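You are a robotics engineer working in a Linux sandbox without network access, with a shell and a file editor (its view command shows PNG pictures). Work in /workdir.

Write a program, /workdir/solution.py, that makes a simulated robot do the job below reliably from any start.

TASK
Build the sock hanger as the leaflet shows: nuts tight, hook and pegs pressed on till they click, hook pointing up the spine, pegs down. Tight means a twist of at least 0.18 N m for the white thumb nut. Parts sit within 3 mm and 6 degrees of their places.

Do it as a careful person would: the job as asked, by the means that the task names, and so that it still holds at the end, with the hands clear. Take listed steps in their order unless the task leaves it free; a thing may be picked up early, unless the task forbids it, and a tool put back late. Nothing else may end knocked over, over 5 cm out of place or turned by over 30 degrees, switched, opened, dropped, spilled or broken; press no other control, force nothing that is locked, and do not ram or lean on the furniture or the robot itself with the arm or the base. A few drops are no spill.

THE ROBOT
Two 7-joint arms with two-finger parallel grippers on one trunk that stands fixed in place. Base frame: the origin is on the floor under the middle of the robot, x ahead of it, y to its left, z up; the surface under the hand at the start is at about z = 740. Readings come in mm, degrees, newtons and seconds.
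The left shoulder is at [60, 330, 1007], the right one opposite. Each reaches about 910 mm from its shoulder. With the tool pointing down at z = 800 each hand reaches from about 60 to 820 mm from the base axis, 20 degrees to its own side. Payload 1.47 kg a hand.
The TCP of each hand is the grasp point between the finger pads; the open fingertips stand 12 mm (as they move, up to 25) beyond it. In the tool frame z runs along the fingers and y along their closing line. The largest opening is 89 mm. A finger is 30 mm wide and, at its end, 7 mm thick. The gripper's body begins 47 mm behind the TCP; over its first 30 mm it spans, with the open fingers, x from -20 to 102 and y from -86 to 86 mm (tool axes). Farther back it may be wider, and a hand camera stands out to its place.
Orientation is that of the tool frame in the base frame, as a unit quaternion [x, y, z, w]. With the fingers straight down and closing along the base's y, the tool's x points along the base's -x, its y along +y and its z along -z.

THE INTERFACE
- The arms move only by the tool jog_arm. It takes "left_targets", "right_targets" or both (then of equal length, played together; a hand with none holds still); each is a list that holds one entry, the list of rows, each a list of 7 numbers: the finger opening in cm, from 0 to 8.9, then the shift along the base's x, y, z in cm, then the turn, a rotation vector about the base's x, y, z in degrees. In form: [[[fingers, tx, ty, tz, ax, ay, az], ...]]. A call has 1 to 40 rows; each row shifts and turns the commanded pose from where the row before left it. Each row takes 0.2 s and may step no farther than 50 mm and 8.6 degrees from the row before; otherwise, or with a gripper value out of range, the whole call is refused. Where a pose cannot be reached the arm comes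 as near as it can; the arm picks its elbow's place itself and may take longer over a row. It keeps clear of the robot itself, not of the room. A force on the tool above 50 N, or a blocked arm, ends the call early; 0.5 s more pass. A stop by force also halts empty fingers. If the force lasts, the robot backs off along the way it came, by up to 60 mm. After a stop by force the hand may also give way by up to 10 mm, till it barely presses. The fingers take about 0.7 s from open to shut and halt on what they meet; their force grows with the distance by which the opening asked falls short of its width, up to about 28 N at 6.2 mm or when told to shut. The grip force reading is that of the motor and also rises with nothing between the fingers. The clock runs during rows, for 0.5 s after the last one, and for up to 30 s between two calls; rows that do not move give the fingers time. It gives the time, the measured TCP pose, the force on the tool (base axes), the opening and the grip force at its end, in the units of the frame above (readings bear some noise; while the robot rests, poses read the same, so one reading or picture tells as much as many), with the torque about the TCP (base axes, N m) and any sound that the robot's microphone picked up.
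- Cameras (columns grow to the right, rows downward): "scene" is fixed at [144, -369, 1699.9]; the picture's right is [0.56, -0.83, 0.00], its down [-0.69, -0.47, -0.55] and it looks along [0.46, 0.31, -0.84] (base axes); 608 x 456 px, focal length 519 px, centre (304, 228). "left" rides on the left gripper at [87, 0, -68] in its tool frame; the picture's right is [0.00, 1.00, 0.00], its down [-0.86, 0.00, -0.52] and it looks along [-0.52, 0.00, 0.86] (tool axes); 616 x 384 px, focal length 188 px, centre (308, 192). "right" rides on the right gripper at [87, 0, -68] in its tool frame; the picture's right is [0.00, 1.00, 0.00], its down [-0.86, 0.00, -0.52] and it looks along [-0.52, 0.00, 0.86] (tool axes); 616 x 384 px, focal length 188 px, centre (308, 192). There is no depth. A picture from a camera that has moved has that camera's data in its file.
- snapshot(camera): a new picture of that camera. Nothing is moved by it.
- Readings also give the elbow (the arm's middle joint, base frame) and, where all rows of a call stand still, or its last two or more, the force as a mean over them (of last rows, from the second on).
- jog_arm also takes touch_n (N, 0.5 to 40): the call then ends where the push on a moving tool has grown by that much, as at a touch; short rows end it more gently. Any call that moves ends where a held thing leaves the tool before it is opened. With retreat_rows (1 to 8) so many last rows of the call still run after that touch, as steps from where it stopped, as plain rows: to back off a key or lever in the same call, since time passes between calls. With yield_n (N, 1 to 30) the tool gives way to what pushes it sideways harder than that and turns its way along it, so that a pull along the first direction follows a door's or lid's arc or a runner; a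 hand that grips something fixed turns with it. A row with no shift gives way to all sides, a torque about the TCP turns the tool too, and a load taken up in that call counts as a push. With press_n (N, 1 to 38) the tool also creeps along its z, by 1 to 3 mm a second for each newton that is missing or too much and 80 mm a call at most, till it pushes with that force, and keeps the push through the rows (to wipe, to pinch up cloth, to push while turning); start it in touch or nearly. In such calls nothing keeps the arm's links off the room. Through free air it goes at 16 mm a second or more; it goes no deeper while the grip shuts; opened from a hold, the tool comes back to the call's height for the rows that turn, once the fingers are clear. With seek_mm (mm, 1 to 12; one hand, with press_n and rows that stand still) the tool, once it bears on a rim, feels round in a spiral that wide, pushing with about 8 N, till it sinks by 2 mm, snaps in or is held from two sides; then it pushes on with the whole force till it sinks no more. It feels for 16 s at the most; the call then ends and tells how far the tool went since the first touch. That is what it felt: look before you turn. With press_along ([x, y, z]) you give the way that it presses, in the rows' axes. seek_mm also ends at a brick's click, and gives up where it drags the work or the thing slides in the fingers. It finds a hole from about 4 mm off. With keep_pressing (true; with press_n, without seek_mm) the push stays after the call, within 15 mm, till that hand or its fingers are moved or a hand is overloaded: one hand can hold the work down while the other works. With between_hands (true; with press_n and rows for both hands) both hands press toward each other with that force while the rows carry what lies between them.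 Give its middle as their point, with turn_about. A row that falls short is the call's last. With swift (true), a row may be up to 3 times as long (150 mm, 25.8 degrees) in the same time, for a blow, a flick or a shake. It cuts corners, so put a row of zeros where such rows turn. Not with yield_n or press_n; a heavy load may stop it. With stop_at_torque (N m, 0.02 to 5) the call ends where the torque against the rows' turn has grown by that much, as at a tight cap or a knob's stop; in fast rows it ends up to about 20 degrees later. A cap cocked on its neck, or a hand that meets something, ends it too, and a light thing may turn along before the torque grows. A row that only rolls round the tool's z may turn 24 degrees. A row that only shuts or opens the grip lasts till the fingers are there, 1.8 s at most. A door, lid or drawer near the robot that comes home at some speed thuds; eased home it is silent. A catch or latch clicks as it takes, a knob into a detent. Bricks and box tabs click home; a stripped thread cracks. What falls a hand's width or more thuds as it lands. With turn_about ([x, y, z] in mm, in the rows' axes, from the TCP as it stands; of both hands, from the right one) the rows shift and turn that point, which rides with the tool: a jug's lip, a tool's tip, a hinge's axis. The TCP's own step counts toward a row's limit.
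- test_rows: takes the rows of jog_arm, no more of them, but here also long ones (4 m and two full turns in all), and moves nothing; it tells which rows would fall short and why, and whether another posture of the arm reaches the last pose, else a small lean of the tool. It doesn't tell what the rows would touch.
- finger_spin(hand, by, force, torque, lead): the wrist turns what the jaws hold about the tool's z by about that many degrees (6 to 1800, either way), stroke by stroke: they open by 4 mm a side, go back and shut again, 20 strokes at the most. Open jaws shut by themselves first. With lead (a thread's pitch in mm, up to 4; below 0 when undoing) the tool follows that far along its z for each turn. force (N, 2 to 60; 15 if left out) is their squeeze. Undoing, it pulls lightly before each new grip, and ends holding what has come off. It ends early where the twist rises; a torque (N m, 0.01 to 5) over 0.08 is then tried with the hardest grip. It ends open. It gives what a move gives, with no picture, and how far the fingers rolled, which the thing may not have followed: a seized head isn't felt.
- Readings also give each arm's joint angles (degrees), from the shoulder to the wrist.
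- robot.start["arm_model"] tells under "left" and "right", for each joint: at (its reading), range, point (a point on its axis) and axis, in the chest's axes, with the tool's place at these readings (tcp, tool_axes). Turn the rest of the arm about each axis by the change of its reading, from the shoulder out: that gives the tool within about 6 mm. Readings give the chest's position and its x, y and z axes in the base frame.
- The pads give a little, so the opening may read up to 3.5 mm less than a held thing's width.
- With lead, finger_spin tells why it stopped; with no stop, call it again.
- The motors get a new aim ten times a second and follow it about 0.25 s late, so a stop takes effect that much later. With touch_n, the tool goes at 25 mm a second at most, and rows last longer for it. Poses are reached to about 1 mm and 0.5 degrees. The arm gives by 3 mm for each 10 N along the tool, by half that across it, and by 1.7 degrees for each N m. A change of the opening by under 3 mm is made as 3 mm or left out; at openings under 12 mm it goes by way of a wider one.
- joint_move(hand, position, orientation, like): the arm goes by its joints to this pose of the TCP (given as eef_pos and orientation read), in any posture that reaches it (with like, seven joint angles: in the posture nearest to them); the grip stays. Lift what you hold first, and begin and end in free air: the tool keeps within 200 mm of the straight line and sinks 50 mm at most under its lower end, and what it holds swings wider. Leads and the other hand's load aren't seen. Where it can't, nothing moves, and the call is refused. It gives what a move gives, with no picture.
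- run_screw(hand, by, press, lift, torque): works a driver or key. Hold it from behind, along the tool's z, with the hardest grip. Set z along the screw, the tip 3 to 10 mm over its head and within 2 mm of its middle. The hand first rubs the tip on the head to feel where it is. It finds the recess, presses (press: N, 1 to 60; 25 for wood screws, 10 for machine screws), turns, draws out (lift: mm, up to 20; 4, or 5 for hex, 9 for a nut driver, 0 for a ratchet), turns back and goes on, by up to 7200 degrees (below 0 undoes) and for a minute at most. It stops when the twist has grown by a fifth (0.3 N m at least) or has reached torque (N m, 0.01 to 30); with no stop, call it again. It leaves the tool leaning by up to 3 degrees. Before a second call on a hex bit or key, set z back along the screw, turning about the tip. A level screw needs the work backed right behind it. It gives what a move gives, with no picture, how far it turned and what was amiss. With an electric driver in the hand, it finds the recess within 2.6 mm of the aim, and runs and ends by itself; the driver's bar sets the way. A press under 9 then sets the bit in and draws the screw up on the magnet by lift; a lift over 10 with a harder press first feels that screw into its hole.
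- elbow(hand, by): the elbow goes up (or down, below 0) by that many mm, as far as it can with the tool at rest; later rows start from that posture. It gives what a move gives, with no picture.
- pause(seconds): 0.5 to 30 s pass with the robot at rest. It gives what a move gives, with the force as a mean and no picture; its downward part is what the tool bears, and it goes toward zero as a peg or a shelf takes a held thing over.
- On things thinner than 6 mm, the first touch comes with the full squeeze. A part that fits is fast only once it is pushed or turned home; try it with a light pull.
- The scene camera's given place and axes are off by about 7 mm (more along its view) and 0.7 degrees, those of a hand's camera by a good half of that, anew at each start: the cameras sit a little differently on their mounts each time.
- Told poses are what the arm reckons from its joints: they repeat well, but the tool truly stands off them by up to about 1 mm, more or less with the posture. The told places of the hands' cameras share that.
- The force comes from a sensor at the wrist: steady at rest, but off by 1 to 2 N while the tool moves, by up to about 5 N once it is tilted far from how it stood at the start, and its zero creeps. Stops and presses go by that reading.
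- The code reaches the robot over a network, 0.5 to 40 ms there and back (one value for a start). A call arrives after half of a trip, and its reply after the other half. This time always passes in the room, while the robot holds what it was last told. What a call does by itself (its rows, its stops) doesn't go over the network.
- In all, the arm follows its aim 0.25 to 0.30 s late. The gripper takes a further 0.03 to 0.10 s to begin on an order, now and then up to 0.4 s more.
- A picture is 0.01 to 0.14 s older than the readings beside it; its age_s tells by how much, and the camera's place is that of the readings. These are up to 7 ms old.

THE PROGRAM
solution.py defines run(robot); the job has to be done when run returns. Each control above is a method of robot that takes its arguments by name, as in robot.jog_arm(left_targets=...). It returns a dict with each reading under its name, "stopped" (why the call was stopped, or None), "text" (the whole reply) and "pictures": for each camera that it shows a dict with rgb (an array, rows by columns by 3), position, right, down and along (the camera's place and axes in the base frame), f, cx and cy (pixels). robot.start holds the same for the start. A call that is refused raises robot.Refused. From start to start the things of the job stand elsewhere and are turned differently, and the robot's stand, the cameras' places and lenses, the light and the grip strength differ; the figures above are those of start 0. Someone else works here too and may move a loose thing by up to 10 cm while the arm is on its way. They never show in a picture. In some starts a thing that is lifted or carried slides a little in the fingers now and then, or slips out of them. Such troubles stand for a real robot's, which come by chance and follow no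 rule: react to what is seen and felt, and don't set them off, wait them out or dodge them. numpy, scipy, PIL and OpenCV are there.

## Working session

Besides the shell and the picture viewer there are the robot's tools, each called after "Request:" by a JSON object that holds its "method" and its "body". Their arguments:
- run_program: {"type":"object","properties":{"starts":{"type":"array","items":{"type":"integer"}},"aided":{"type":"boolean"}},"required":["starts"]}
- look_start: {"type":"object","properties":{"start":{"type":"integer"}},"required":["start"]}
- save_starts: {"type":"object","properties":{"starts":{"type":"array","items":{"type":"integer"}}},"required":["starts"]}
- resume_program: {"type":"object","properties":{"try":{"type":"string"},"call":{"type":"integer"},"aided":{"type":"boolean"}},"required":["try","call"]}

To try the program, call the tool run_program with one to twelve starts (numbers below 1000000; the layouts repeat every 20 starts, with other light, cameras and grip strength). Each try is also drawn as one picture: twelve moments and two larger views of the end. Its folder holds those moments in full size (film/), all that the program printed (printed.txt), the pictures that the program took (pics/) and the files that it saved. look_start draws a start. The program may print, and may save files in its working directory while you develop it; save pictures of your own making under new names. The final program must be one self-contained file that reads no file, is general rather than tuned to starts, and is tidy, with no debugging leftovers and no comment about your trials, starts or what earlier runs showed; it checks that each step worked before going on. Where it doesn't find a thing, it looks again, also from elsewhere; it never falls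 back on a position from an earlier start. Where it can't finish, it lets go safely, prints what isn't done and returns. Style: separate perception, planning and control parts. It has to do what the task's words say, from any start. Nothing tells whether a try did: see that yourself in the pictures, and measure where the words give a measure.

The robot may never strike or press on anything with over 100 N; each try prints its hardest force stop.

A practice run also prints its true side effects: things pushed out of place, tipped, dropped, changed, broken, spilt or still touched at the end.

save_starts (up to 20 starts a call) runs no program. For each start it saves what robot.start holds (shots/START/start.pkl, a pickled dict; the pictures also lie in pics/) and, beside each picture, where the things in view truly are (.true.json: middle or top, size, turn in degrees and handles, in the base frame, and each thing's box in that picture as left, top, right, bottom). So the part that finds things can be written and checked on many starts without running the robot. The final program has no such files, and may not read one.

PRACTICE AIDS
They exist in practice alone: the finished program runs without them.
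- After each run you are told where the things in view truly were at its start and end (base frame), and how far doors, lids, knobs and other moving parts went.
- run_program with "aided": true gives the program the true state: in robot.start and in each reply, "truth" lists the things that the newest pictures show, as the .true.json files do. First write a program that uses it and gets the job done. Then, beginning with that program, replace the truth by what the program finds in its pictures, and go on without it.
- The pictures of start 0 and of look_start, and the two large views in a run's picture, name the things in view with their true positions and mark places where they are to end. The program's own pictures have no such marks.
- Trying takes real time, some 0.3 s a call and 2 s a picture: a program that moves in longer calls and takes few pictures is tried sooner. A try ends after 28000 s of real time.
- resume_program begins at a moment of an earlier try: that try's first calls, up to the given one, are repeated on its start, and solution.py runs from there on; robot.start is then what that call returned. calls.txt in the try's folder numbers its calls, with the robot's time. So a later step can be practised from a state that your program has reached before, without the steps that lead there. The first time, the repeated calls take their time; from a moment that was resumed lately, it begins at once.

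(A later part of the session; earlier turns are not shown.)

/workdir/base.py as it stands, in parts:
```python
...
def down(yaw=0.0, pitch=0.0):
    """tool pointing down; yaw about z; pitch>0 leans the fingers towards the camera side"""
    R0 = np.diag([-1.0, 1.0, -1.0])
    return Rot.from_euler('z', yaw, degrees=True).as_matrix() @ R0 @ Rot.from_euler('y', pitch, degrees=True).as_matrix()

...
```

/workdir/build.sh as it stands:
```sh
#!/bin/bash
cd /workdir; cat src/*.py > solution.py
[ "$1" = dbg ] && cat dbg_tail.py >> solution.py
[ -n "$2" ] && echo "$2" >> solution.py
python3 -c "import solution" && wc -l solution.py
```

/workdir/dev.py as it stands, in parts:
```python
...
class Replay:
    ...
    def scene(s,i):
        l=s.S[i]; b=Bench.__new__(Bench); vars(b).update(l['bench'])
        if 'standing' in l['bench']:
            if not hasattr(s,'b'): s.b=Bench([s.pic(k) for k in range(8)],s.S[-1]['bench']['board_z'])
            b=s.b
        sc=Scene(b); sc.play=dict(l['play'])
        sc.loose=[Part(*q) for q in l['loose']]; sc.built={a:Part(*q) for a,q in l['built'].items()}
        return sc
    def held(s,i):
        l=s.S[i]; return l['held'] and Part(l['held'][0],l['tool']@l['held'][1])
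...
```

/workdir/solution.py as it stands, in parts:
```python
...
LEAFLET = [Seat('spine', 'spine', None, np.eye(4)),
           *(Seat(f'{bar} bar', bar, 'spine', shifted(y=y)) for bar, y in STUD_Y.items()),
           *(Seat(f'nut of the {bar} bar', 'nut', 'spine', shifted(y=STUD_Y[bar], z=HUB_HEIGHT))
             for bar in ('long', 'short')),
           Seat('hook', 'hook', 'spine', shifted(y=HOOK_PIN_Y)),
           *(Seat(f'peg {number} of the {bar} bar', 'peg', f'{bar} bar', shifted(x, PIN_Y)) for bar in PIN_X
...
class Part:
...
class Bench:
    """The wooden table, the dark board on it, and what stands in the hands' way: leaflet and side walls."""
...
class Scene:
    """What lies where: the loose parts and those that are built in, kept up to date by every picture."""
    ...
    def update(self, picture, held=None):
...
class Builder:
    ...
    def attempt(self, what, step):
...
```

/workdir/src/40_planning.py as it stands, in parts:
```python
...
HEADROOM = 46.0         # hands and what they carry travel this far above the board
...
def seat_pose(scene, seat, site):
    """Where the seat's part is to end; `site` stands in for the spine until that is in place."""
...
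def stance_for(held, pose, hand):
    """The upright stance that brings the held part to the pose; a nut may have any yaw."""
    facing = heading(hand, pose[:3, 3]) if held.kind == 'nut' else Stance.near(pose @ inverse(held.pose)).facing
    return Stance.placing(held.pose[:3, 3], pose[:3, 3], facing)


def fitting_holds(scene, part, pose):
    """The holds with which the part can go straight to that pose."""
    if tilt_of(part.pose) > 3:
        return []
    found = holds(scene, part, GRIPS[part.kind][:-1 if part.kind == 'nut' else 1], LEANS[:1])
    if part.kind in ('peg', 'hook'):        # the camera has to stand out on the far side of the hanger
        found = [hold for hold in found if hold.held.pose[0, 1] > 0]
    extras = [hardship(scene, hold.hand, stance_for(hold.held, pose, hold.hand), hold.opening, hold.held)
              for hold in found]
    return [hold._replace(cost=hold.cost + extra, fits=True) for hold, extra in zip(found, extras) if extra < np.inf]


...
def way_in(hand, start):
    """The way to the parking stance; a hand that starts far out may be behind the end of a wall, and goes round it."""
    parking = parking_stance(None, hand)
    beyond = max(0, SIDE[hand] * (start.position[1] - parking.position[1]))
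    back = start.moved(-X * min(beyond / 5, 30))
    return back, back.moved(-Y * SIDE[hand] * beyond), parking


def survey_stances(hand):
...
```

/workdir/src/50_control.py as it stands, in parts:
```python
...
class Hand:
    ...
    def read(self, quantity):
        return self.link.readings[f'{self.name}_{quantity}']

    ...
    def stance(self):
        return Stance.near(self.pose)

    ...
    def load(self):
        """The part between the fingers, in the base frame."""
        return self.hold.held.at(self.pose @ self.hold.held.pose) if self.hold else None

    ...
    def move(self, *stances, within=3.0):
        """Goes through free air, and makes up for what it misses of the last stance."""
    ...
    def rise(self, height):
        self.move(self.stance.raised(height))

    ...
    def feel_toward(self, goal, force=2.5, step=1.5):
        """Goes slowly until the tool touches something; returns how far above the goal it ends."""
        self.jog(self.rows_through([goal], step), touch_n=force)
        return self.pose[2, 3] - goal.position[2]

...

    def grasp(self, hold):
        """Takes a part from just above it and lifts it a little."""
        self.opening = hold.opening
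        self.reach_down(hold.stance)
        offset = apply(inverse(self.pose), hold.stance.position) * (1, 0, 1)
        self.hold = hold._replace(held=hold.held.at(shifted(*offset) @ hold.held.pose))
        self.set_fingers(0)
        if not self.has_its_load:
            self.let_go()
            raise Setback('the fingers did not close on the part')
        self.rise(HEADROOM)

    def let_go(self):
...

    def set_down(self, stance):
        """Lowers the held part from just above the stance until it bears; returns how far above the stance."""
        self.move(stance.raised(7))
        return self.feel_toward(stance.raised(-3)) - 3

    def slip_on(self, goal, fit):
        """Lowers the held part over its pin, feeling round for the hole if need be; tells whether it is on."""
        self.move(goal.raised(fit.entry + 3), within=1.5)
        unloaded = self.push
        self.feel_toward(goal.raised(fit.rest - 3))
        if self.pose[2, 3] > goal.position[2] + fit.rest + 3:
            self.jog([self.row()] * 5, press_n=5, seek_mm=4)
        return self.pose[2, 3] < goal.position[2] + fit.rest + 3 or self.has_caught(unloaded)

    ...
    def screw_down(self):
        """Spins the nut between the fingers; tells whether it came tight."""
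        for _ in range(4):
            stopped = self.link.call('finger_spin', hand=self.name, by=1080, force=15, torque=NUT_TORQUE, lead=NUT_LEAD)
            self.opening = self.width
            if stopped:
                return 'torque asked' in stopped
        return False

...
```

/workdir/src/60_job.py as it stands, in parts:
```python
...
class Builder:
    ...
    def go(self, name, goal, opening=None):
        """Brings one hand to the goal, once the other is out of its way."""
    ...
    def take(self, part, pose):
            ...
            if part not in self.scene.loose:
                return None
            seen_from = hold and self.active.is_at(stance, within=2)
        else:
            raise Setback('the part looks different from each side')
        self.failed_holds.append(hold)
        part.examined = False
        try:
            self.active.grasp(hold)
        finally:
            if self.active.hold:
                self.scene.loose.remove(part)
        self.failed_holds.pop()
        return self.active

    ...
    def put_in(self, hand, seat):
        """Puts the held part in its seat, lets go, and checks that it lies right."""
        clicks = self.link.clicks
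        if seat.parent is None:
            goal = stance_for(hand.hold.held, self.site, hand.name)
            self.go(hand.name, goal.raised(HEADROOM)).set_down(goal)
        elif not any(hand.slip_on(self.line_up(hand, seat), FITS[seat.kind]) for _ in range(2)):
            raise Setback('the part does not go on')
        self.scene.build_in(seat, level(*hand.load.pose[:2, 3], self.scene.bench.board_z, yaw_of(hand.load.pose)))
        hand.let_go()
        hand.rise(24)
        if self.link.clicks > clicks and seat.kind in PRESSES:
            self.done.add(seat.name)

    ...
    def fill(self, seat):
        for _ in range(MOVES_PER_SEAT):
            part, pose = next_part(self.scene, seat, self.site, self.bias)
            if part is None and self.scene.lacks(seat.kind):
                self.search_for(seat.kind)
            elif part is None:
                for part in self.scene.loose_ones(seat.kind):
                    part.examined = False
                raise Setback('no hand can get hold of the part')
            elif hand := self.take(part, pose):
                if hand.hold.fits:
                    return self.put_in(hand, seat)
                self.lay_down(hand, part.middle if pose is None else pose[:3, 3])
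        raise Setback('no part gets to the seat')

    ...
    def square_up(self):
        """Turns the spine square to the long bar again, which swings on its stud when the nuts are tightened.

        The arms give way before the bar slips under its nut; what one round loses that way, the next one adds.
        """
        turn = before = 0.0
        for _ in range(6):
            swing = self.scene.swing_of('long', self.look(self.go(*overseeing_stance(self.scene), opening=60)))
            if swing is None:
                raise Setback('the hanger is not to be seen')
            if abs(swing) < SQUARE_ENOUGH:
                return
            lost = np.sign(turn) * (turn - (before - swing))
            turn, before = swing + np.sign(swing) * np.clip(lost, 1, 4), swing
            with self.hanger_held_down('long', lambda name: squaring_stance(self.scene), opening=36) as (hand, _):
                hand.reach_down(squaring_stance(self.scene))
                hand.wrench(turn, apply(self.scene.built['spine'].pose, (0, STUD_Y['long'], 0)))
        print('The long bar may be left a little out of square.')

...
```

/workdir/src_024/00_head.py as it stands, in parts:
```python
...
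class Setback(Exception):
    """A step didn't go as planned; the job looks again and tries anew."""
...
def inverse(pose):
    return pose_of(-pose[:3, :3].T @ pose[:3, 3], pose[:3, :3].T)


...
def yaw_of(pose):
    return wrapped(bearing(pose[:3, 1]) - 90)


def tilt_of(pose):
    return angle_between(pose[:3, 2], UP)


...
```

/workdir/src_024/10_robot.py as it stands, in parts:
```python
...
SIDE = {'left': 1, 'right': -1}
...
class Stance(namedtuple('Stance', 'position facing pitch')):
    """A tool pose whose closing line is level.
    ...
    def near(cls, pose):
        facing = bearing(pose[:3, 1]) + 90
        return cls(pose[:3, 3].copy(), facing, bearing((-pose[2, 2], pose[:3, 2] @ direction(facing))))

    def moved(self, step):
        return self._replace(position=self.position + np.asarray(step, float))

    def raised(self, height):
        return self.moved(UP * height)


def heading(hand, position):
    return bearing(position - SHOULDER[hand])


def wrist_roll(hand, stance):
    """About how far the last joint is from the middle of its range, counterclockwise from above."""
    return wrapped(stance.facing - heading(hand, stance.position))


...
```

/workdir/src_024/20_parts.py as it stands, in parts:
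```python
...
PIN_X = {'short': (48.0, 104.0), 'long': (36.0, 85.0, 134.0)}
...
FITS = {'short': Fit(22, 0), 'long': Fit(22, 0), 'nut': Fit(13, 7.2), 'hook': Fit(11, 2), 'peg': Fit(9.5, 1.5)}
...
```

View /workdir/runs/026_start48/film.png

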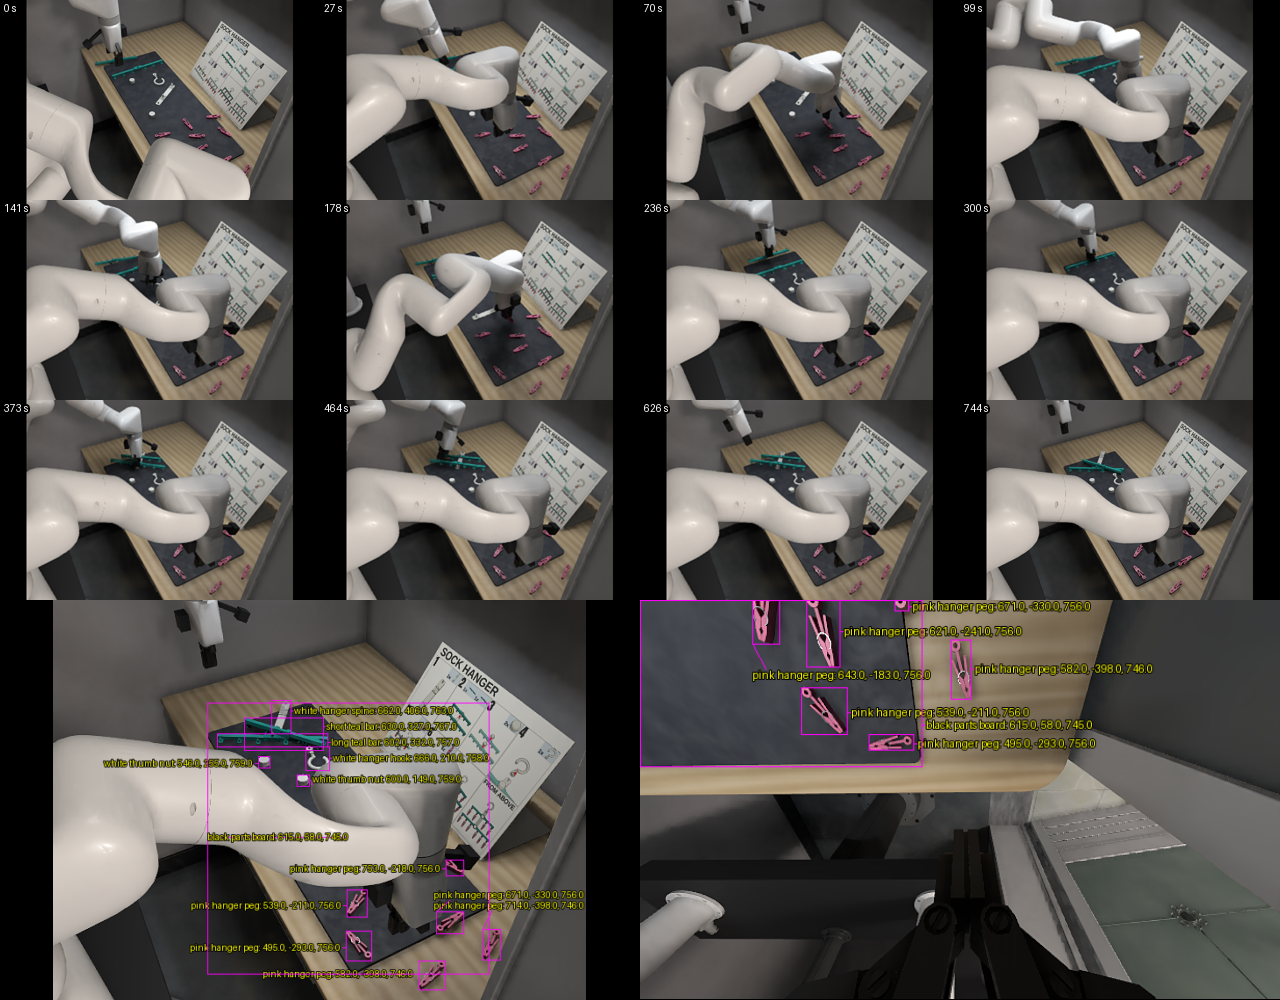

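```bash
cd /workdir; rm -rf src_026; cp -r src src_026; python3 - <<'E'
import re
def sub(path, a, b):
    s=open(path).read(); assert s.count(a)==1,(path,a,s.count(a)); open(path,'w').write(s.replace(a,b))
P,C,J='src/40_planning.py','src/50_control.py','src/60_job.py'
sub(P,'''    back = start.moved(-X * min(beyond / 5, 30))
    return back, back.moved(-Y * SIDE[hand] * beyond), parking
''','''    back = start.moved(-X * min(beyond / 5, 30))
    inside = back.moved(-Y * SIDE[hand] * beyond)
    return back, inside._replace(facing=heading(hand, inside.position) + wrist_roll(hand, start)), parking
''')
sub(P,'''def fitting_holds(scene, part, pose):
''','''def is_on_stud(part, pose):
    """Whether a bar hangs askew on the stud of that seat; lifted off, it would jam and take the spine along."""
    if pose is None or part.kind not in PIN_X:
        return False
    off = inverse(pose) @ part.pose
    return np.hypot(*off[:2, 3]) < 5 and off[2, 3] < FITS[part.kind].entry and max(tilt_of(off), abs(yaw_of(off))) < 25


def fitting_holds(scene, part, pose):
''')
sub(C,'''    def grasp(self, hold):
        """Takes a part from just above it and lifts it a little."""
''','''    def grasp(self, hold, lift):
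        """Takes a part from just above it and lifts it that high."""
''')
sub(C,'''            raise Setback('the fingers did not close on the part')
        self.rise(HEADROOM)
''','''            raise Setback('the fingers did not close on the part')
        self.rise(lift)
''')
sub(C,'''    def set_down(self, stance):
        """Lowers the held part from just above the stance until it bears; returns how far above the stance."""
        self.move(stance.raised(7))
        return self.feel_toward(stance.raised(-3)) - 3
''','''    def set_down(self, stance, height=24):
        """Lowers the held part gently, from that high above the stance, until it bears."""
        self.move(stance.raised(height))
        self.feel_toward(stance.raised(-3))
''')
sub(J,'''            self.active.grasp(hold)
''','''            self.active.grasp(hold, lift=0 if is_on_stud(part, pose) else HEADROOM)
''')
sub(J,'''        clicks = self.link.clicks
        if seat.parent is None:
            goal = stance_for(hand.hold.held, self.site, hand.name)
            self.go(hand.name, goal.raised(HEADROOM)).set_down(goal)
''','''        clicks, pose = self.link.clicks, seat_pose(self.scene, seat, self.site)
        if seat.parent is None:
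            goal = stance_for(hand.hold.held, pose, hand.name)
            self.go(hand.name, goal.raised(HEADROOM)).set_down(goal)
        elif is_on_stud(hand.load, pose):
            hand.set_down(Stance.near(pose @ inverse(hand.hold.held.pose)), height=10)
''')
sub(J,'''                if hand.hold.fits:
                    return self.put_in(hand, seat)
''','''                if hand.hold.fits or is_on_stud(hand.load, pose):
                    return self.put_in(hand, seat)
''')
sub(J,'''        for _ in range(6):
            swing''','''        for _ in range(4):
            swing''')
sub(J,'''"""Puts the held part in its seat, lets go, and checks that it lies right."""''','''"""Puts the held part in its seat and lets go."""''')
E
grep -n "set_down\|grasp(" src/*.py; cat cut.py; ls; sed -n 150,170p runs/026_start48/calls.txt | cut -c1-150; python3 -c "
import pickle
S=pickle.load(open('runs/026_start48/shots.pkl','rb'))
for i,s in enumerate(S):
    if 145<s['call']<170: print(i,s['call'],s['t'],s['hand'],s['held'] and s['held'][0],len(s['loose']),list(s['built']))
s=pickle.load(open('shots/0/start.pkl','rb')); print(s['arm_model']['right']['range'])
"
```

```text
src/50_control.py:157:    def grasp(self, hold, lift):
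src/50_control.py:173:    def set_down(self, stance, height=24):
src/60_job.py:188:            self.active.grasp(hold, lift=0 if is_on_stud(part, pose) else HEADROOM)
src/60_job.py:201:        hand.set_down(stance)
src/60_job.py:233:            self.go(hand.name, goal.raised(HEADROOM)).set_down(goal)
src/60_job.py:235:            hand.set_down(Stance.near(pose @ inverse(hand.hold.held.pose)), height=10)
def _cut_run(self):
    self.attempt('bench', self.prepare)
    for n,seat in enumerate(LEAFLET[:5]):
        if not self.attempt(seat.name, partial(self.build, seat)): break
        if n>=2:
            picture=self.look(self.go(*overseeing_stance(self.scene), opening=60))
            print(seat.name,[None if (v:=self.scene.swing_of(k,picture)) is None else round(v,2) for k in ('short','long')],_swing_truth())
    self.attempt('hands', self.withdraw)
Builder.run=_cut_run
base.py
build.sh
cut.py
dbg_tail.py
dev.py
dimfit.py
exp.py
fit0.pkl
last.sh
mont.py
pics
rect.py
runs
shots
solution.py
solution_021_dbg.py
src
src_016
src_021
src_024
src_026
start0
summ.py
t1.py
t10.py
t11.py
t12.py
t13.py
t14.py
t15.py
t16.py
t17.py
t18.py
t19.py
t2.py
t20.py
t21.py
t22.py
t23.py
t24.py
t25.py
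t26.py
t27.py
t3.py
t4.py
t5.py
t6.py
t7.py
t8.py
t9.py
v
vis.py
xlib.py
150 293.0 s jog_arm
151 293.0 s snapshot
152 296.2 s jog_arm
153 296.2 s snapshot
154 297.8 s jog_arm
155 299.6 s jog_arm
156 300.5 s jog_arm
157 301.7 s jog_arm
158 305.2 s jog_arm
159 305.2 s snapshot
160 310.1 s jog_arm
161 310.1 s snapshot
162 312.8 s jog_arm
163 312.8 s snapshot
164 315.8 s jog_arm
165 317.0 s joint_move
166 320.4 s jog_arm
167 320.4 s snapshot
168 324.1 s jog_arm
169 324.2 s snapshot
170 327.9 s jog_arm
36 149 289.6 left None 14 ['spine', 'short bar']
37 151 293.0 left None 13 ['spine', 'short bar']
38 153 296.2 left None 14 ['spine', 'short bar']
39 159 305.2 left None 13 ['spine', 'short bar']
40 161 310.1 left None 13 ['spine', 'short bar']
41 163 312.8 left None 13 ['spine', 'short bar']
42 167 320.4 left None 14 ['spine', 'short bar']
43 169 324.1 left None 14 ['spine', 'short bar']
[[-175.0, 175.0], [-116.0, 118.0], [-175.0, 175.0], [-3.0, 181.0], [-175.0, 175.0], [-95.0, 178.0], [-175.0, 175.0]]
```

```bash
cd /workdir; cat > mkresume.py <<'E'
import sys,pickle,base64,numpy as np
run,idx,last=sys.argv[1],int(sys.argv[2]),int(sys.argv[3])
S=pickle.load(open(f'runs/{run}/shots.pkl','rb')); s=S[idx]
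mounts={h:next(q['mount'] for q in reversed(S[:idx+1]) if q['hand']==h) for h in ('left','right')}
model=None
st=dict(bench=s['bench'],loose=s['loose'],built=s['built'],play=s['play'],site=s['site'],mounts=mounts,hand=s['hand'])
print(f'''
import base64
_ST=pickle.loads(base64.b64decode({base64.b64encode(pickle.dumps(st))!r}))
def _resumed(self):
    bench=Bench.__new__(Bench); vars(bench).update(_ST['bench'])
    self.scene=Scene(bench); self.site=_ST['site']; self.scene.play=_ST['play']
    self.scene.loose=[Part(*q) for q in _ST['loose']]
    self.scene.built={{a:Part(*q) for a,q in _ST['built'].items()}}
    self.done=set(self.scene.built); self.active=self.hands[_ST['hand']]; self.is_upset=True
    for h,m in _ST['mounts'].items(): self.hands[h].mount=m
    for seat in LEAFLET[:{last}]:
        if seat.name not in self.done and not self.attempt(seat.name, partial(self.build, seat)): break
    self.attempt('hands', self.withdraw)
    print(sorted(self.done))
Builder.run=_resumed
''')
E
./build.sh dbg; python3 mkresume.py 026_start48 39 4 >> solution.py; python3 -c "import solution"; wc -c solution.py
```

```text
2343 solution.py
124445 solution.py
```

Request:
{"method": "resume_program", "body": {"try": "026_start48", "call": 158, "aided": true}}

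```text
start 48: the program ran to its end; ended at 581 s after 77 calls; force stops 0; side effects: none; picture: runs/027_start48/film.png
truly, at the start (base frame, mm): white hanger spine middle [649.0, 96.0, 763.0], turned 123.0 degrees; short teal bar middle [542.0, 465.0, 754.0], turned 165.0 degrees; long teal bar middle [615.0, 332.0, 757.0], turned 0.0 degrees; white thumb nut middle [546.0, 255.0, 759.0], turned 22.0 degrees; pink hanger peg middle [765.0, -128.0, 756.0], turned -111.0 degrees; pink hanger peg middle [495.0, -293.0, 756.0], turned -171.0 degrees; pink hanger peg middle [753.0, -218.0, 756.0], turned 18.0 degrees; pink hanger peg middle [714.0, -398.0, 746.0], turned -61.0 degrees; white thumb nut middle [533.0, 5.0, 759.0], turned -135.0 degrees; pink hanger peg middle [643.0, -112.0, 756.0], turned 3.0 degrees; pink hanger peg middle [643.0, -183.0, 756.0], turned -117.0 degrees; pink hanger peg middle [621.0, -241.0, 756.0], turned -90.0 degrees; pink hanger peg middle [582.0, -398.0, 746.0], turned -74.0 degrees; pink hanger peg middle [523.0, -113.0, 756.0], turned 77.0 degrees; pink hanger peg middle [671.0, -330.0, 756.0], turned 98.0 degrees; white hanger hook middle [666.0, 210.0, 758.0], turned -179.0 degrees
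truly, at the end (base frame, mm): white hanger spine middle [603.0, -17.0, 764.0], turned -93.0 degrees; short teal bar middle [623.0, -19.0, 757.0], turned -93.0 degrees; long teal bar middle [535.0, -13.0, 757.0], turned -93.0 degrees; white thumb nut middle [546.0, 255.0, 759.0], turned 22.0 degrees; pink hanger peg middle [495.0, -293.0, 756.0], turned -171.0 degrees; pink hanger peg middle [753.0, -218.0, 756.0], turned 18.0 degrees; pink hanger peg middle [714.0, -398.0, 746.0], turned -61.0 degrees; white thumb nut middle [541.0, -14.0, 773.0], turned -18.0 degrees; pink hanger peg middle [540.0, -211.0, 756.0], turned -60.0 degrees; pink hanger peg middle [643.0, -183.0, 756.0], turned -117.0 degrees; pink hanger peg middle [621.0, -241.0, 756.0], turned -90.0 degrees; pink hanger peg middle [582.0, -398.0, 746.0], turned -74.0 degrees; pink hanger peg middle [671.0, -330.0, 756.0], turned 98.0 degrees; white hanger hook middle [666.0, 210.0, 758.0], turned -179.0 degrees; black parts board middle [615.0, 58.0, 745.0], turned -90.0 degrees
long bar: the part does not lie right in its seat
['long bar', 'nut of the long bar', 'short bar', 'spine']
t 580.6 cpu 30
```

```bash
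cd /workdir; grep -v picture runs/027_start48/trace.txt | cut -c1-170 | sed 's/ q \[[^]]*\]//' | sed -n 1,110p
```

```text
  305.2 > recover ()
  305.2   scene  frame[-1.2,-0.2,-0.7] err[-1.8,0.2,0.8,-0.5]tt0 play[-0.0]
  305.2 < recover  -> None 
  305.2 > build ( long bar)
  305.2   = next_part ( long bar [604.0,-12.0,750.3,-89.6] ) -> (None None) 
  305.2   > search_for ( long)
  310.2     #2 jog_arm left 15  [464.1,284.4,1002.3] F [0.5,0.3,-0.5] w 0.0    
  313.0     #4 jog_arm left 8  [462.8,100.1,1001.7] F [0.4,0.2,-0.7] w 0.0    
  313.0     scene  +<long [537,-15,757] y-82 t0> err[-1.1,-1.2,-6.7,0.6]tt9
  313.0   < search_for  -> None 
  313.0   = next_part ( long bar [604.0,-12.0,750.3,-89.6] ) -> (<long [537,-15,757] y-82 t0> [542.2,-12.4,750.3,-89.5]) 
  313.0   > take ( <long [537,-15,757] y-82 t0> [542.2,-12.4,750.3,-89.5])
  316.0     #6 jog_arm left 2  [463.1,100.3,1014.2] F [0.1,0.0,-0.7] w 24.8    
  316.0     > swing_to (left [463.1,100.3,1014.2]f0p15)
  317.3       #7 joint_move left 0  [462.9,100.1,1014.4] F [0.2,-0.1,-0.6] w 24.8    
  317.3     < swing_to  -> None 
  320.6     #8 jog_arm left 14  [534.5,45.3,823.6] F [0.1,0.0,-0.4] w 24.8    
  320.6     scene  frame[0.1,-0.5,0.1] err[-1.7,-0.3,0.8,-0.5]tt0 play[-0.2]
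  320.6     > examine ( <long [537,-15,757] y-82 t0> )
  320.6       > aim_at ( [536.91,-15.24,757.35] )
  324.4         #10 jog_arm left 10  [528.2,65.2,825.4] F [0.3,-0.3,-0.2] w 0.0    
  324.4       < aim_at  -> left 
  324.4       > aim_at ( [536.91,-15.24,757.35] )
  328.1         #12 jog_arm left 15  [520.6,64.4,825.0] F [0.1,0.2,-0.1] w 0.0    
  328.1       < aim_at  -> left 
  328.1       = find_attitude ( <long [537,-14,763] y-82 t7> (  )) -> True merit1.42
  328.1     < examine  -> None <long [537,-14,763] y-82 t7> err[-0.7,0.1,-1.4,0.5]tt9 agr0.55
  336.4     #14 jog_arm left 10  [542.2,-13.3,836.0] F [0.3,0.1,-0.2] w 32.0    
  336.4     scene  frame[0.1,0.2,0.2] err[-1.6,-0.1,0.8,-0.3]tt0 play[-0.2]
  336.4     > examine ( <long [537,-14,763] y-82 t7> )
  336.4     < examine  -> None <long [537,-14,763] y-82 t7> err[-1.2,0.1,-1.4,0.6]tt9 agr0.69
  336.4     > grasp (left <hold left g0 [542.1,-13.1,789.6]f-82p0 c6.7 relay>)
  338.5       #16 jog_arm left 2  [541.5,-12.7,811.3] F [0.3,0.1,-0.4] w 32.0    
  340.3         #17 jog_arm left 6 {'touch_n': 4} [542.7,-13.6,789.9] F [0.1,0.1,-0.3] w 32.0    
  340.3       = feel_toward (left [542.1,-13.1,789.6]f-82p0) -> 0.30 
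  341.2       #18 jog_arm left 1  [542.7,-13.6,789.8] F [0.0,0.2,-0.1] w 18.7    
  342.2       #19 jog_arm left 2  [542.7,-13.6,789.8] F [0.0,0.2,-0.2] w 18.7    
  342.2     < grasp  -> None 
  342.2   < take  -> left 
  342.2   > put_in ( left long bar)
  342.2     > set_down (left [542.4,-13.9,783.9]f-89p-1)
  343.1       #20 jog_arm left 2  [542.2,-14.3,793.8] F [0.3,0.1,-1.3] w 18.7    
  344.9         #21 jog_arm left 9 {'touch_n': 2.5} [542.6,-14.5,789.9] F [0.6,0.4,-0.2] w 18.7  stopped in row 6 (left hand): the force on the 
  344.9       = feel_toward (left [542.4,-13.9,780.9]f-89p-1) -> 8.97 
  344.9     < set_down  -> None 
  345.8     #22 jog_arm left 1  [542.5,-14.2,789.7] F [0.4,-0.1,-0.4] w 32.0    
  346.9     #23 jog_arm left 2  [541.9,-14.4,814.0] F [0.3,0.0,-0.2] w 32.0    
  346.9   < put_in  -> None 
  346.9   = locate_seat ( long bar ) -> None 
  346.9   > aim_at ( [536.39,-12.95,757.35])
  352.6     #25 jog_arm left 12  [470.2,35.0,821.1] F [0.4,0.0,-0.4] w 0.0    
  352.6   < aim_at  -> left 
  352.6   = locate_seat ( long bar ) -> [542.6,-14.3,750.3,-96.8] 
  352.6   = misfit (long [542.6,-14.3,750.3,-96.8] ) -> (0.97 7.18) 
  352.6 ! build the part does not lie right in its seat
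  352.6 > recover ()
  352.6 < recover  -> None 
  352.6 > build ( long bar)
  352.6   = next_part ( long bar [604.0,-12.0,750.3,-89.6] ) -> (<long [536,-13,757] y-89 t0> [542.4,-12.9,750.3,-89.3]) 
  352.6   > take ( <long [536,-13,757] y-89 t0> [542.4,-12.9,750.3,-89.3])
  358.7     #28 jog_arm left 10  [542.0,48.0,824.5] F [0.3,0.1,-0.4] w 24.8    
  358.7     scene  frame[-1.7,-9.0,-7.0] err[-2.3,-0.2,0.8,0.7]tt0 play[0.1]
  358.7     > examine ( <long [536,-13,757] y-89 t0> )
  358.7     < examine  -> None <long [536,-12,757] y-89 t0> err[-1.6,1.8,-6.7,0.6]tt8 agr0.47
  358.7     > grasp (left <hold left g2 [541.8,48.3,778.6]f-89p0 c7.9 relay>)
  361.0       #30 jog_arm left 2  [541.3,48.1,800.5] F [0.4,0.3,-0.3] w 24.8    
  362.8         #31 jog_arm left 6 {'touch_n': 4} [542.4,48.7,778.4] F [-0.2,0.3,-0.2] w 24.8    
  362.8       = feel_toward (left [541.8,48.3,778.6]f-89p0) -> -0.16 
  363.7       #32 jog_arm left 1  [542.3,48.6,778.3] F [0.2,0.2,-0.2] w 12.1    
  364.7       #33 jog_arm left 2  [542.4,48.5,778.3] F [0.2,0.2,-0.3] w 12.1    
  364.7     < grasp  -> None 
  364.7   < take  -> left 
  364.7   > put_in ( left long bar)
  364.7     > set_down (left [547.7,46.1,778.4]f264p-0)
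  365.6       #34 jog_arm left 2  [547.6,45.3,788.3] F [0.4,0.2,-0.6] w 12.1    
  368.0         #35 jog_arm left 9 {'touch_n': 2.5} [547.5,45.8,776.2] F [0.1,0.2,0.9] w 12.1    
  368.0       = feel_toward (left [547.7,46.1,775.4]f264p-0) -> 0.80 
  368.0     < set_down  -> None 
  369.3     #36 jog_arm left 1  [547.5,45.9,776.1] F [0.3,0.1,-0.4] w 24.8    
  370.3     #37 jog_arm left 2  [547.0,46.0,800.0] F [0.3,0.2,-0.4] w 24.8    
  370.3   < put_in  -> None 
  370.3   scene  frame[-0.9,3.2,3.8] err[-1.2,0.0,0.8,-0.4]tt0 play[-0.9,-0.4]
  370.3   = locate_seat ( long bar ) -> [539.9,-15.4,750.3,-92.2] 
  370.3   = misfit (long [539.9,-15.4,750.3,-92.2] ) -> (0.45 0.68) 
  370.3 < build  -> None 
  370.3 > build ( nut of the long bar)
  370.3   = next_part ( nut of the long bar [604.0,-12.0,750.3,-89.6] ) -> (<nut [599,148,759] y-139 t0> [539.9,-15.3,764.3,-92.4]) 
  370.3   > take ( <nut [599,148,759] y-139 t0> [539.9,-15.3,764.3,-92.4])
  374.4     #39 jog_arm left 10  [600.1,148.3,826.4] F [0.4,0.1,-0.4] w 40.0    
  374.4     > examine ( <nut [599,148,759] y-141 t0> )
  374.4       > aim_at ( [599.26,148.03,759.35] )
  376.7         #41 jog_arm left 7  [534.3,196.9,824.4] F [0.4,0.0,-0.1] w 0.0    
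  376.7       < aim_at  -> left 
  376.7       > aim_at ( [599.26,148.03,759.35] )
  379.6         #43 jog_arm left 11  [559.1,218.6,825.3] F [0.2,0.1,-0.3] w 0.0    
  379.6       < aim_at  -> left 
  379.6       = find_attitude ( <nut [599,149,758] y-142 t1> (  )) -> True merit1.65
  379.6     < examine  -> None <nut [599,149,758] y-142 t1> err[-0.8,-0.1,-0.8,0.0]tt0 agr0.69
  384.7     #45 jog_arm left 13  [599.2,148.7,825.5] F [0.5,0.1,-0.3] w 40.0    
  384.7     > examine ( <nut [599,149,758] y-142 t1> )
  384.7     < examine  -> None <nut [599,149,758] y-148 t1> err[-0.5,-0.4,-0.8,0.0]tt0 agr0.69
  384.7     > grasp (left <hold left g7 [599.5,148.6,779.4]f47p0 c-0.6 fits>)
  386.1       #47 jog_arm left 2  [599.3,148.0,801.8] F [0.6,0.1,-0.2] w 40.0    
  387.9         #48 jog_arm left 6 {'touch_n': 4} [599.5,149.4,778.9] F [0.4,0.2,-0.4] w 40.0    
  387.9       = feel_toward (left [599.5,148.6,779.4]f47p0) -> -0.46 
  388.8       #49 jog_arm left 1  [599.6,149.5,779.1] F [0.3,0.2,0.0] w 26.8    
  390.0       #50 jog_arm left 3  [599.1,149.0,825.1] F [0.3,0.1,-0.4] w 26.8    
  390.0     < grasp  -> None 
  390.0   < take  -> left 
  390.0   > put_in ( left nut of the long bar)
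```

```bash
cd /workdir; python3 - <<'E'
def sub(path, a, b):
    s=open(path).read(); assert s.count(a)==1,(path,a,s.count(a)); open(path,'w').write(s.replace(a,b))
P,C,J='src/40_planning.py','src/50_control.py','src/60_job.py'
sub(C,'''    def slip_on(self, goal, fit):''','''    def straighten(self, pose):
        """Frees the held bar, which hangs askew on its stud, with a push; then turns it square and sets it down."""
        self.feel_toward(self.stance.raised(-12), force=10)
        self.set_down(Stance.near(pose @ inverse(self.hold.held.pose)), height=9)

    def slip_on(self, goal, fit):''')
sub(J,'''            hand.set_down(Stance.near(pose @ inverse(hand.hold.held.pose)), height=10)
''','''            hand.straighten(pose)
''')
E
./build.sh dbg; python3 mkresume.py 026_start48 39 3 >> solution.py; python3 -c "import solution"
```

```text
2348 solution.py
```

Request:
{"method": "resume_program", "body": {"try": "026_start48", "call": 158, "aided": true}}

```text
start 48: the program ran to its end; ended at 506 s after 102 calls; force stops 0; side effects: none; picture: runs/028_start48/film.png
truly, at the start (base frame, mm): white hanger spine middle [649.0, 96.0, 763.0], turned 123.0 degrees; short teal bar middle [542.0, 465.0, 754.0], turned 165.0 degrees; long teal bar middle [615.0, 332.0, 757.0], turned 0.0 degrees; white thumb nut middle [546.0, 255.0, 759.0], turned 22.0 degrees; pink hanger peg middle [765.0, -128.0, 756.0], turned -111.0 degrees; pink hanger peg middle [495.0, -293.0, 756.0], turned -171.0 degrees; pink hanger peg middle [753.0, -218.0, 756.0], turned 18.0 degrees; pink hanger peg middle [714.0, -398.0, 746.0], turned -61.0 degrees; white thumb nut middle [533.0, 5.0, 759.0], turned -135.0 degrees; pink hanger peg middle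 [643.0, -112.0, 756.0], turned 3.0 degrees; pink hanger peg middle [643.0, -183.0, 756.0], turned -117.0 degrees; pink hanger peg middle [621.0, -241.0, 756.0], turned -90.0 degrees; pink hanger peg middle [582.0, -398.0, 746.0], turned -74.0 degrees; pink hanger peg middle [523.0, -113.0, 756.0], turned 77.0 degrees; pink hanger peg middle [671.0, -330.0, 756.0], turned 98.0 degrees; white hanger hook middle [666.0, 210.0, 758.0], turned -179.0 degrees
truly, at the end (base frame, mm): white hanger spine middle [613.0, -13.0, 763.0], turned -89.0 degrees; short teal bar middle [634.0, -13.0, 757.0], turned -89.0 degrees; long teal bar middle [546.0, -14.0, 757.0], turned -88.0 degrees; white thumb nut middle [546.0, 255.0, 759.0], turned 22.0 degrees; pink hanger peg middle [495.0, -293.0, 756.0], turned -171.0 degrees; pink hanger peg middle [753.0, -218.0, 756.0], turned 18.0 degrees; pink hanger peg middle [714.0, -398.0, 746.0], turned -61.0 degrees; white thumb nut middle [600.0, 149.0, 759.0], turned 82.0 degrees; pink hanger peg middle [539.0, -211.0, 756.0], turned -60.0 degrees; pink hanger peg middle [643.0, -183.0, 756.0], turned -117.0 degrees; pink hanger peg middle [621.0, -241.0, 756.0], turned -90.0 degrees; pink hanger peg middle [582.0, -398.0, 746.0], turned -74.0 degrees; pink hanger peg middle [671.0, -330.0, 756.0], turned 98.0 degrees; white hanger hook middle [666.0, 210.0, 758.0], turned -179.0 degrees; black parts board middle [615.0, 58.0, 745.0], turned -90.0 degrees
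long bar: the fingers met something on their way down
long bar: the fingers met something on their way down
long bar: the fingers met something on their way down
long bar: the fingers met something on their way down
long bar: the fingers did not close on the part
long bar: the fingers met something on their way down
long bar: the fingers met something on their way down
long bar: the fingers met something on their way down
long bar: the fingers did not close on the part
long bar: the fingers did not close on the part
['short bar', 'spine']
t 505.7 cpu 41
```

```bash
cd /workdir; grep -v picture runs/028_start48/trace.txt | cut -c1-190 | sed 's/ q \[[^]]*\]//' | sed -n 8,120p
```

```text
  308.0     scene  frame[-0.3,-0.3,0.0] err[-1.4,0.6,0.8,0.0]tt0 play[-0.1]
  308.0     > examine ( <long [534,38,757] y-88 t0> )
  308.0       > aim_at ( [534.01,38.47,757.35] )
  311.2         #4 jog_arm left 9  [518.9,118.7,825.3] F [0.4,0.0,-0.4] w 0.0    
  311.2       < aim_at  -> left 
  311.2       > aim_at ( [534.01,38.47,757.35] )
  314.9         #6 jog_arm left 15  [511.3,115.6,825.6] F [0.0,0.2,-0.1] w 0.0    
  314.9       < aim_at  -> left 
  314.9       = find_attitude ( <long [534,35,757] y-88 t0> (  )) -> True merit0.99
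  314.9     < examine  -> None <long [534,35,757] y-88 t0> err[-3.0,48.8,0.3,0.7]tt0 agr0.34
  322.2     #8 jog_arm left 11  [540.3,35.5,829.4] F [0.3,0.3,-0.3] w 30.8    
  322.2     scene  frame[0.5,0.3,0.1] err[-1.0,0.9,0.8,0.1]tt0 play[-0.2]
  322.2     > examine ( <long [534,35,757] y-88 t0> )
  322.2     < examine  -> None <long [535,35,757] y-88 t0> err[-2.5,48.8,0.3,0.6]tt0 agr0.38
  322.2     > grasp (left <hold left g0 [540.5,34.9,783.6]f-88p0 c-0.6 fits>)
  323.9       #10 jog_arm left 2  [540.0,34.9,805.5] F [0.0,0.0,-0.2] w 30.8    
  325.9         #11 jog_arm left 6 {'touch_n': 4} [541.3,34.2,786.9] F [0.0,0.1,0.2] w 30.8  stopped in row 6 (left hand): the force on the tool changed by as much 
  325.9       = feel_toward (left [540.5,34.9,783.6]f-88p0) -> 3.26 
  325.9     ! grasp the fingers met something on their way down
  325.9   ! take the fingers met something on their way down
  325.9 ! build the fingers met something on their way down
  325.9 > recover ()
  327.1   #12 jog_arm left 3  [540.5,34.9,833.1] F [0.3,0.0,-0.6] w 30.8    
  327.1   scene  frame[0.1,-0.2,0.1] err[-0.9,0.7,0.8,0.2]tt0 play[-0.3]
  327.1 < recover  -> None 
  327.1 > build ( long bar)
  327.1   = next_part ( long bar [604.0,-12.0,750.3,-89.6] ) -> (<long [535,35,757] y-88 t0> [542.1,-13.6,750.3,-88.8]) 
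  327.1   > take ( <long [535,35,757] y-88 t0> [542.1,-13.6,750.3,-88.8])
  331.3     #14 jog_arm left 15  [490.2,399.6,990.4] F [0.2,0.0,-0.3] w 0.0    
  334.9     #15 jog_arm right 15  [540.0,35.6,830.1] F [-0.6,-0.1,-0.3] w 30.8    
  334.9     scene  frame[1.9,0.7,0.3] err[1.0,1.3,0.8,0.5]tt0 play[-0.3]
  334.9     > examine ( <long [535,35,757] y-88 t0> )
  334.9     < examine  -> None <long [536,36,757] y-89 t0> err[-0.6,49.9,0.3,0.3]tt0 agr0.49
  334.9     > grasp (right <hold right g0 [542.4,36.0,783.6]f91p0 c-0.3 fits>)
  336.9       #17 jog_arm right 2  [542.5,35.3,805.3] F [-0.2,0.3,-0.6] w 30.8    
  338.9         #18 jog_arm right 6 {'touch_n': 4} [543.1,36.0,788.3] F [-0.4,0.2,0.7] w 30.8  stopped in row 6 (right hand): the force on the tool changed by as muc
  338.9       = feel_toward (right [542.4,36.0,783.6]f91p0) -> 4.65 
  338.9     ! grasp the fingers met something on their way down
  338.9   ! take the fingers met something on their way down
  338.9 ! build the fingers met something on their way down
  338.9 > recover ()
  340.1   #19 jog_arm right 3  [542.3,35.9,834.1] F [-0.3,-0.2,-0.1] w 30.8    
  340.1   scene  frame[-0.5,0.4,-0.0] err[0.5,1.8,0.8,0.5]tt0 play[-0.3]
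  340.1 < recover  -> None 
  340.1 > build ( long bar)
  340.1   = next_part ( long bar [604.0,-12.0,750.3,-89.6] ) -> (<long [536,36,757] y-89 t0> [543.5,-12.8,750.3,-88.5]) 
  340.1   > take ( <long [536,36,757] y-89 t0> [543.5,-12.8,750.3,-88.5])
  346.5     #21 jog_arm right 26  [542.7,36.0,830.2] F [-0.3,0.0,0.0] w 30.8    
  346.5     scene  frame[-0.7,0.1,-0.2] err[-0.2,1.9,0.8,0.3]tt0 play[-0.3]
  346.5     > examine ( <long [536,36,757] y-89 t0> )
  346.5       > aim_at ( [536.42,35.90,757.35] )
  354.2         #23 jog_arm right 31  [528.1,-45.1,823.5] F [0.3,0.1,-0.6] w 0.0    
  354.2       < aim_at  -> right 
  354.2       > aim_at ( [536.42,35.90,757.35] )
  357.9         #25 jog_arm right 15  [522.4,-44.2,824.9] F [-0.1,0.3,-0.1] w 0.0    
  357.9       < aim_at  -> right 
  357.9       = find_attitude ( <long [536,36,757] y-89 t0> (  )) -> True merit1.10
  357.9     < examine  -> None <long [536,36,757] y-89 t0> err[-1.6,50.0,0.3,0.3]tt0 agr0.38
  366.8     #27 jog_arm right 20  [542.8,35.7,830.1] F [-0.1,-0.1,0.0] w 30.8    
  366.8     scene  frame[0.4,-0.1,0.0] err[0.2,1.8,0.8,0.3]tt0 play[-0.3]
  366.8     > examine ( <long [536,36,757] y-89 t0> )
  366.8     < examine  -> None <long [537,36,757] y-89 t0> err[-1.3,49.9,0.3,0.3]tt0 agr0.39
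  366.8     > grasp (right <hold right g0 [542.7,36.1,783.6]f-89p0 c0.7 fits>)
  368.5       #29 jog_arm right 2  [542.5,36.0,805.6] F [-0.5,0.2,0.0] w 30.8    
  370.5         #30 jog_arm right 6 {'touch_n': 4} [543.7,36.7,787.8] F [-0.4,-0.1,0.8] w 30.8  stopped in row 6 (right hand): the force on the tool changed by as 
  370.5       = feel_toward (right [542.7,36.1,783.6]f-89p0) -> 4.15 
  370.5     ! grasp the fingers met something on their way down
  370.5   ! take the fingers met something on their way down
  370.5 ! build the fingers met something on their way down
  370.5 > recover ()
  371.6   #31 jog_arm right 3  [543.0,35.8,833.7] F [-0.2,-0.2,-0.5] w 30.8    
  371.6   scene  frame[-0.4,0.0,-0.0] err[-1.1,1.8,0.8,0.3]tt0 play[-0.3]
  371.6 < recover  -> None 
  371.6 > build ( long bar)
  371.6   = next_part ( long bar [604.0,-12.0,750.3,-89.6] ) -> (<long [537,36,757] y-89 t0> [542.9,-12.6,750.3,-88.7]) 
  371.6   > take ( <long [537,36,757] y-89 t0> [542.9,-12.6,750.3,-88.7])
  375.7     #33 jog_arm right 15  [490.0,-399.4,989.9] F [-0.9,-0.4,-0.1] w 0.0    
  379.3     #34 jog_arm left 15  [543.1,35.7,828.7] F [0.3,0.2,-0.3] w 30.8    
  379.3     scene  frame[-0.2,-0.7,0.4] err[-1.3,1.1,0.8,0.7]tt0 play[-0.4]
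  379.3     > examine ( <long [537,36,757] y-89 t0> )
  379.3     < examine  -> None <long [537,35,757] y-89 t0> err[-1.3,49.4,0.3,0.2]tt0 agr0.50
  379.3     > grasp (left <hold left g0 [542.7,35.5,783.6]f91p0 c0.5 fits>)
  380.9       #36 jog_arm left 2  [542.4,35.8,805.8] F [0.4,0.3,-0.4] w 30.8    
  383.0         #37 jog_arm left 6 {'touch_n': 4} [543.1,35.2,787.2] F [0.3,0.3,0.5] w 30.8  stopped in row 6 (left hand): the force on the tool changed by as much 
  383.0       = feel_toward (left [542.7,35.5,783.6]f91p0) -> 3.55 
  383.0     ! grasp the fingers met something on their way down
  383.0   ! take the fingers met something on their way down
  383.0 ! build the fingers met something on their way down
  383.0 > recover ()
  384.1   #38 jog_arm left 3  [542.7,36.0,833.1] F [0.4,0.2,-0.3] w 30.8    
  384.1   scene  frame[0.1,-0.0,0.1] err[-1.3,1.1,0.8,0.8]tt0 play[-0.6]
  384.1 < recover  -> None 
  384.1 > build ( long bar)
  384.1   = next_part ( long bar [604.0,-12.0,750.3,-89.6] ) -> (<long [537,35,757] y-89 t0> [542.8,-13.9,750.3,-88.2]) 
  384.1   > take ( <long [537,35,757] y-89 t0> [542.8,-13.9,750.3,-88.2])
  385.6     #40 jog_arm left 2  [542.7,35.8,861.4] F [0.4,0.2,-0.5] w 30.8    
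  385.6     > swing_to (left [542.7,35.8,861.4]f91p-0)
  387.1       #41 joint_move left 0  [543.2,36.0,861.2] F [0.2,0.1,-0.3] w 30.8    
  387.1     < swing_to  -> None 
  392.8     #42 jog_arm left 26  [542.9,35.8,829.1] F [0.3,0.3,-0.4] w 30.8    
  392.8     scene  frame[-0.8,-0.5,-0.3] err[-2.0,0.6,0.8,0.5]tt0 play[-0.6]
  392.8     > examine ( <long [536,35,757] y-89 t0> )
  392.8       > aim_at ( [536.31,34.78,757.35] )
  395.8         #44 jog_arm left 9  [521.3,113.8,825.1] F [0.2,-0.2,-0.3] w 0.0    
  395.8       < aim_at  -> left 
  395.8       > aim_at ( [536.31,34.78,757.35] )
  399.4         #46 jog_arm left 15  [514.3,112.9,824.8] F [0.0,0.1,0.1] w 0.0    
  399.4       < aim_at  -> left 
  399.4       = find_attitude ( <long [536,35,757] y-89 t0> (  )) -> True merit0.98
  399.4     < examine  -> None <long [536,35,757] y-89 t0> err[-1.9,48.8,0.3,0.1]tt0 agr0.36
  405.8     #48 jog_arm left 11  [542.1,35.0,830.4] F [0.4,0.2,-0.2] w 30.8    
  405.8     scene  frame[-0.0,-0.0,-0.0] err[-2.0,0.6,0.8,0.5]tt0 play[-0.5]
  405.8     > examine ( <long [536,35,757] y-89 t0> )
```

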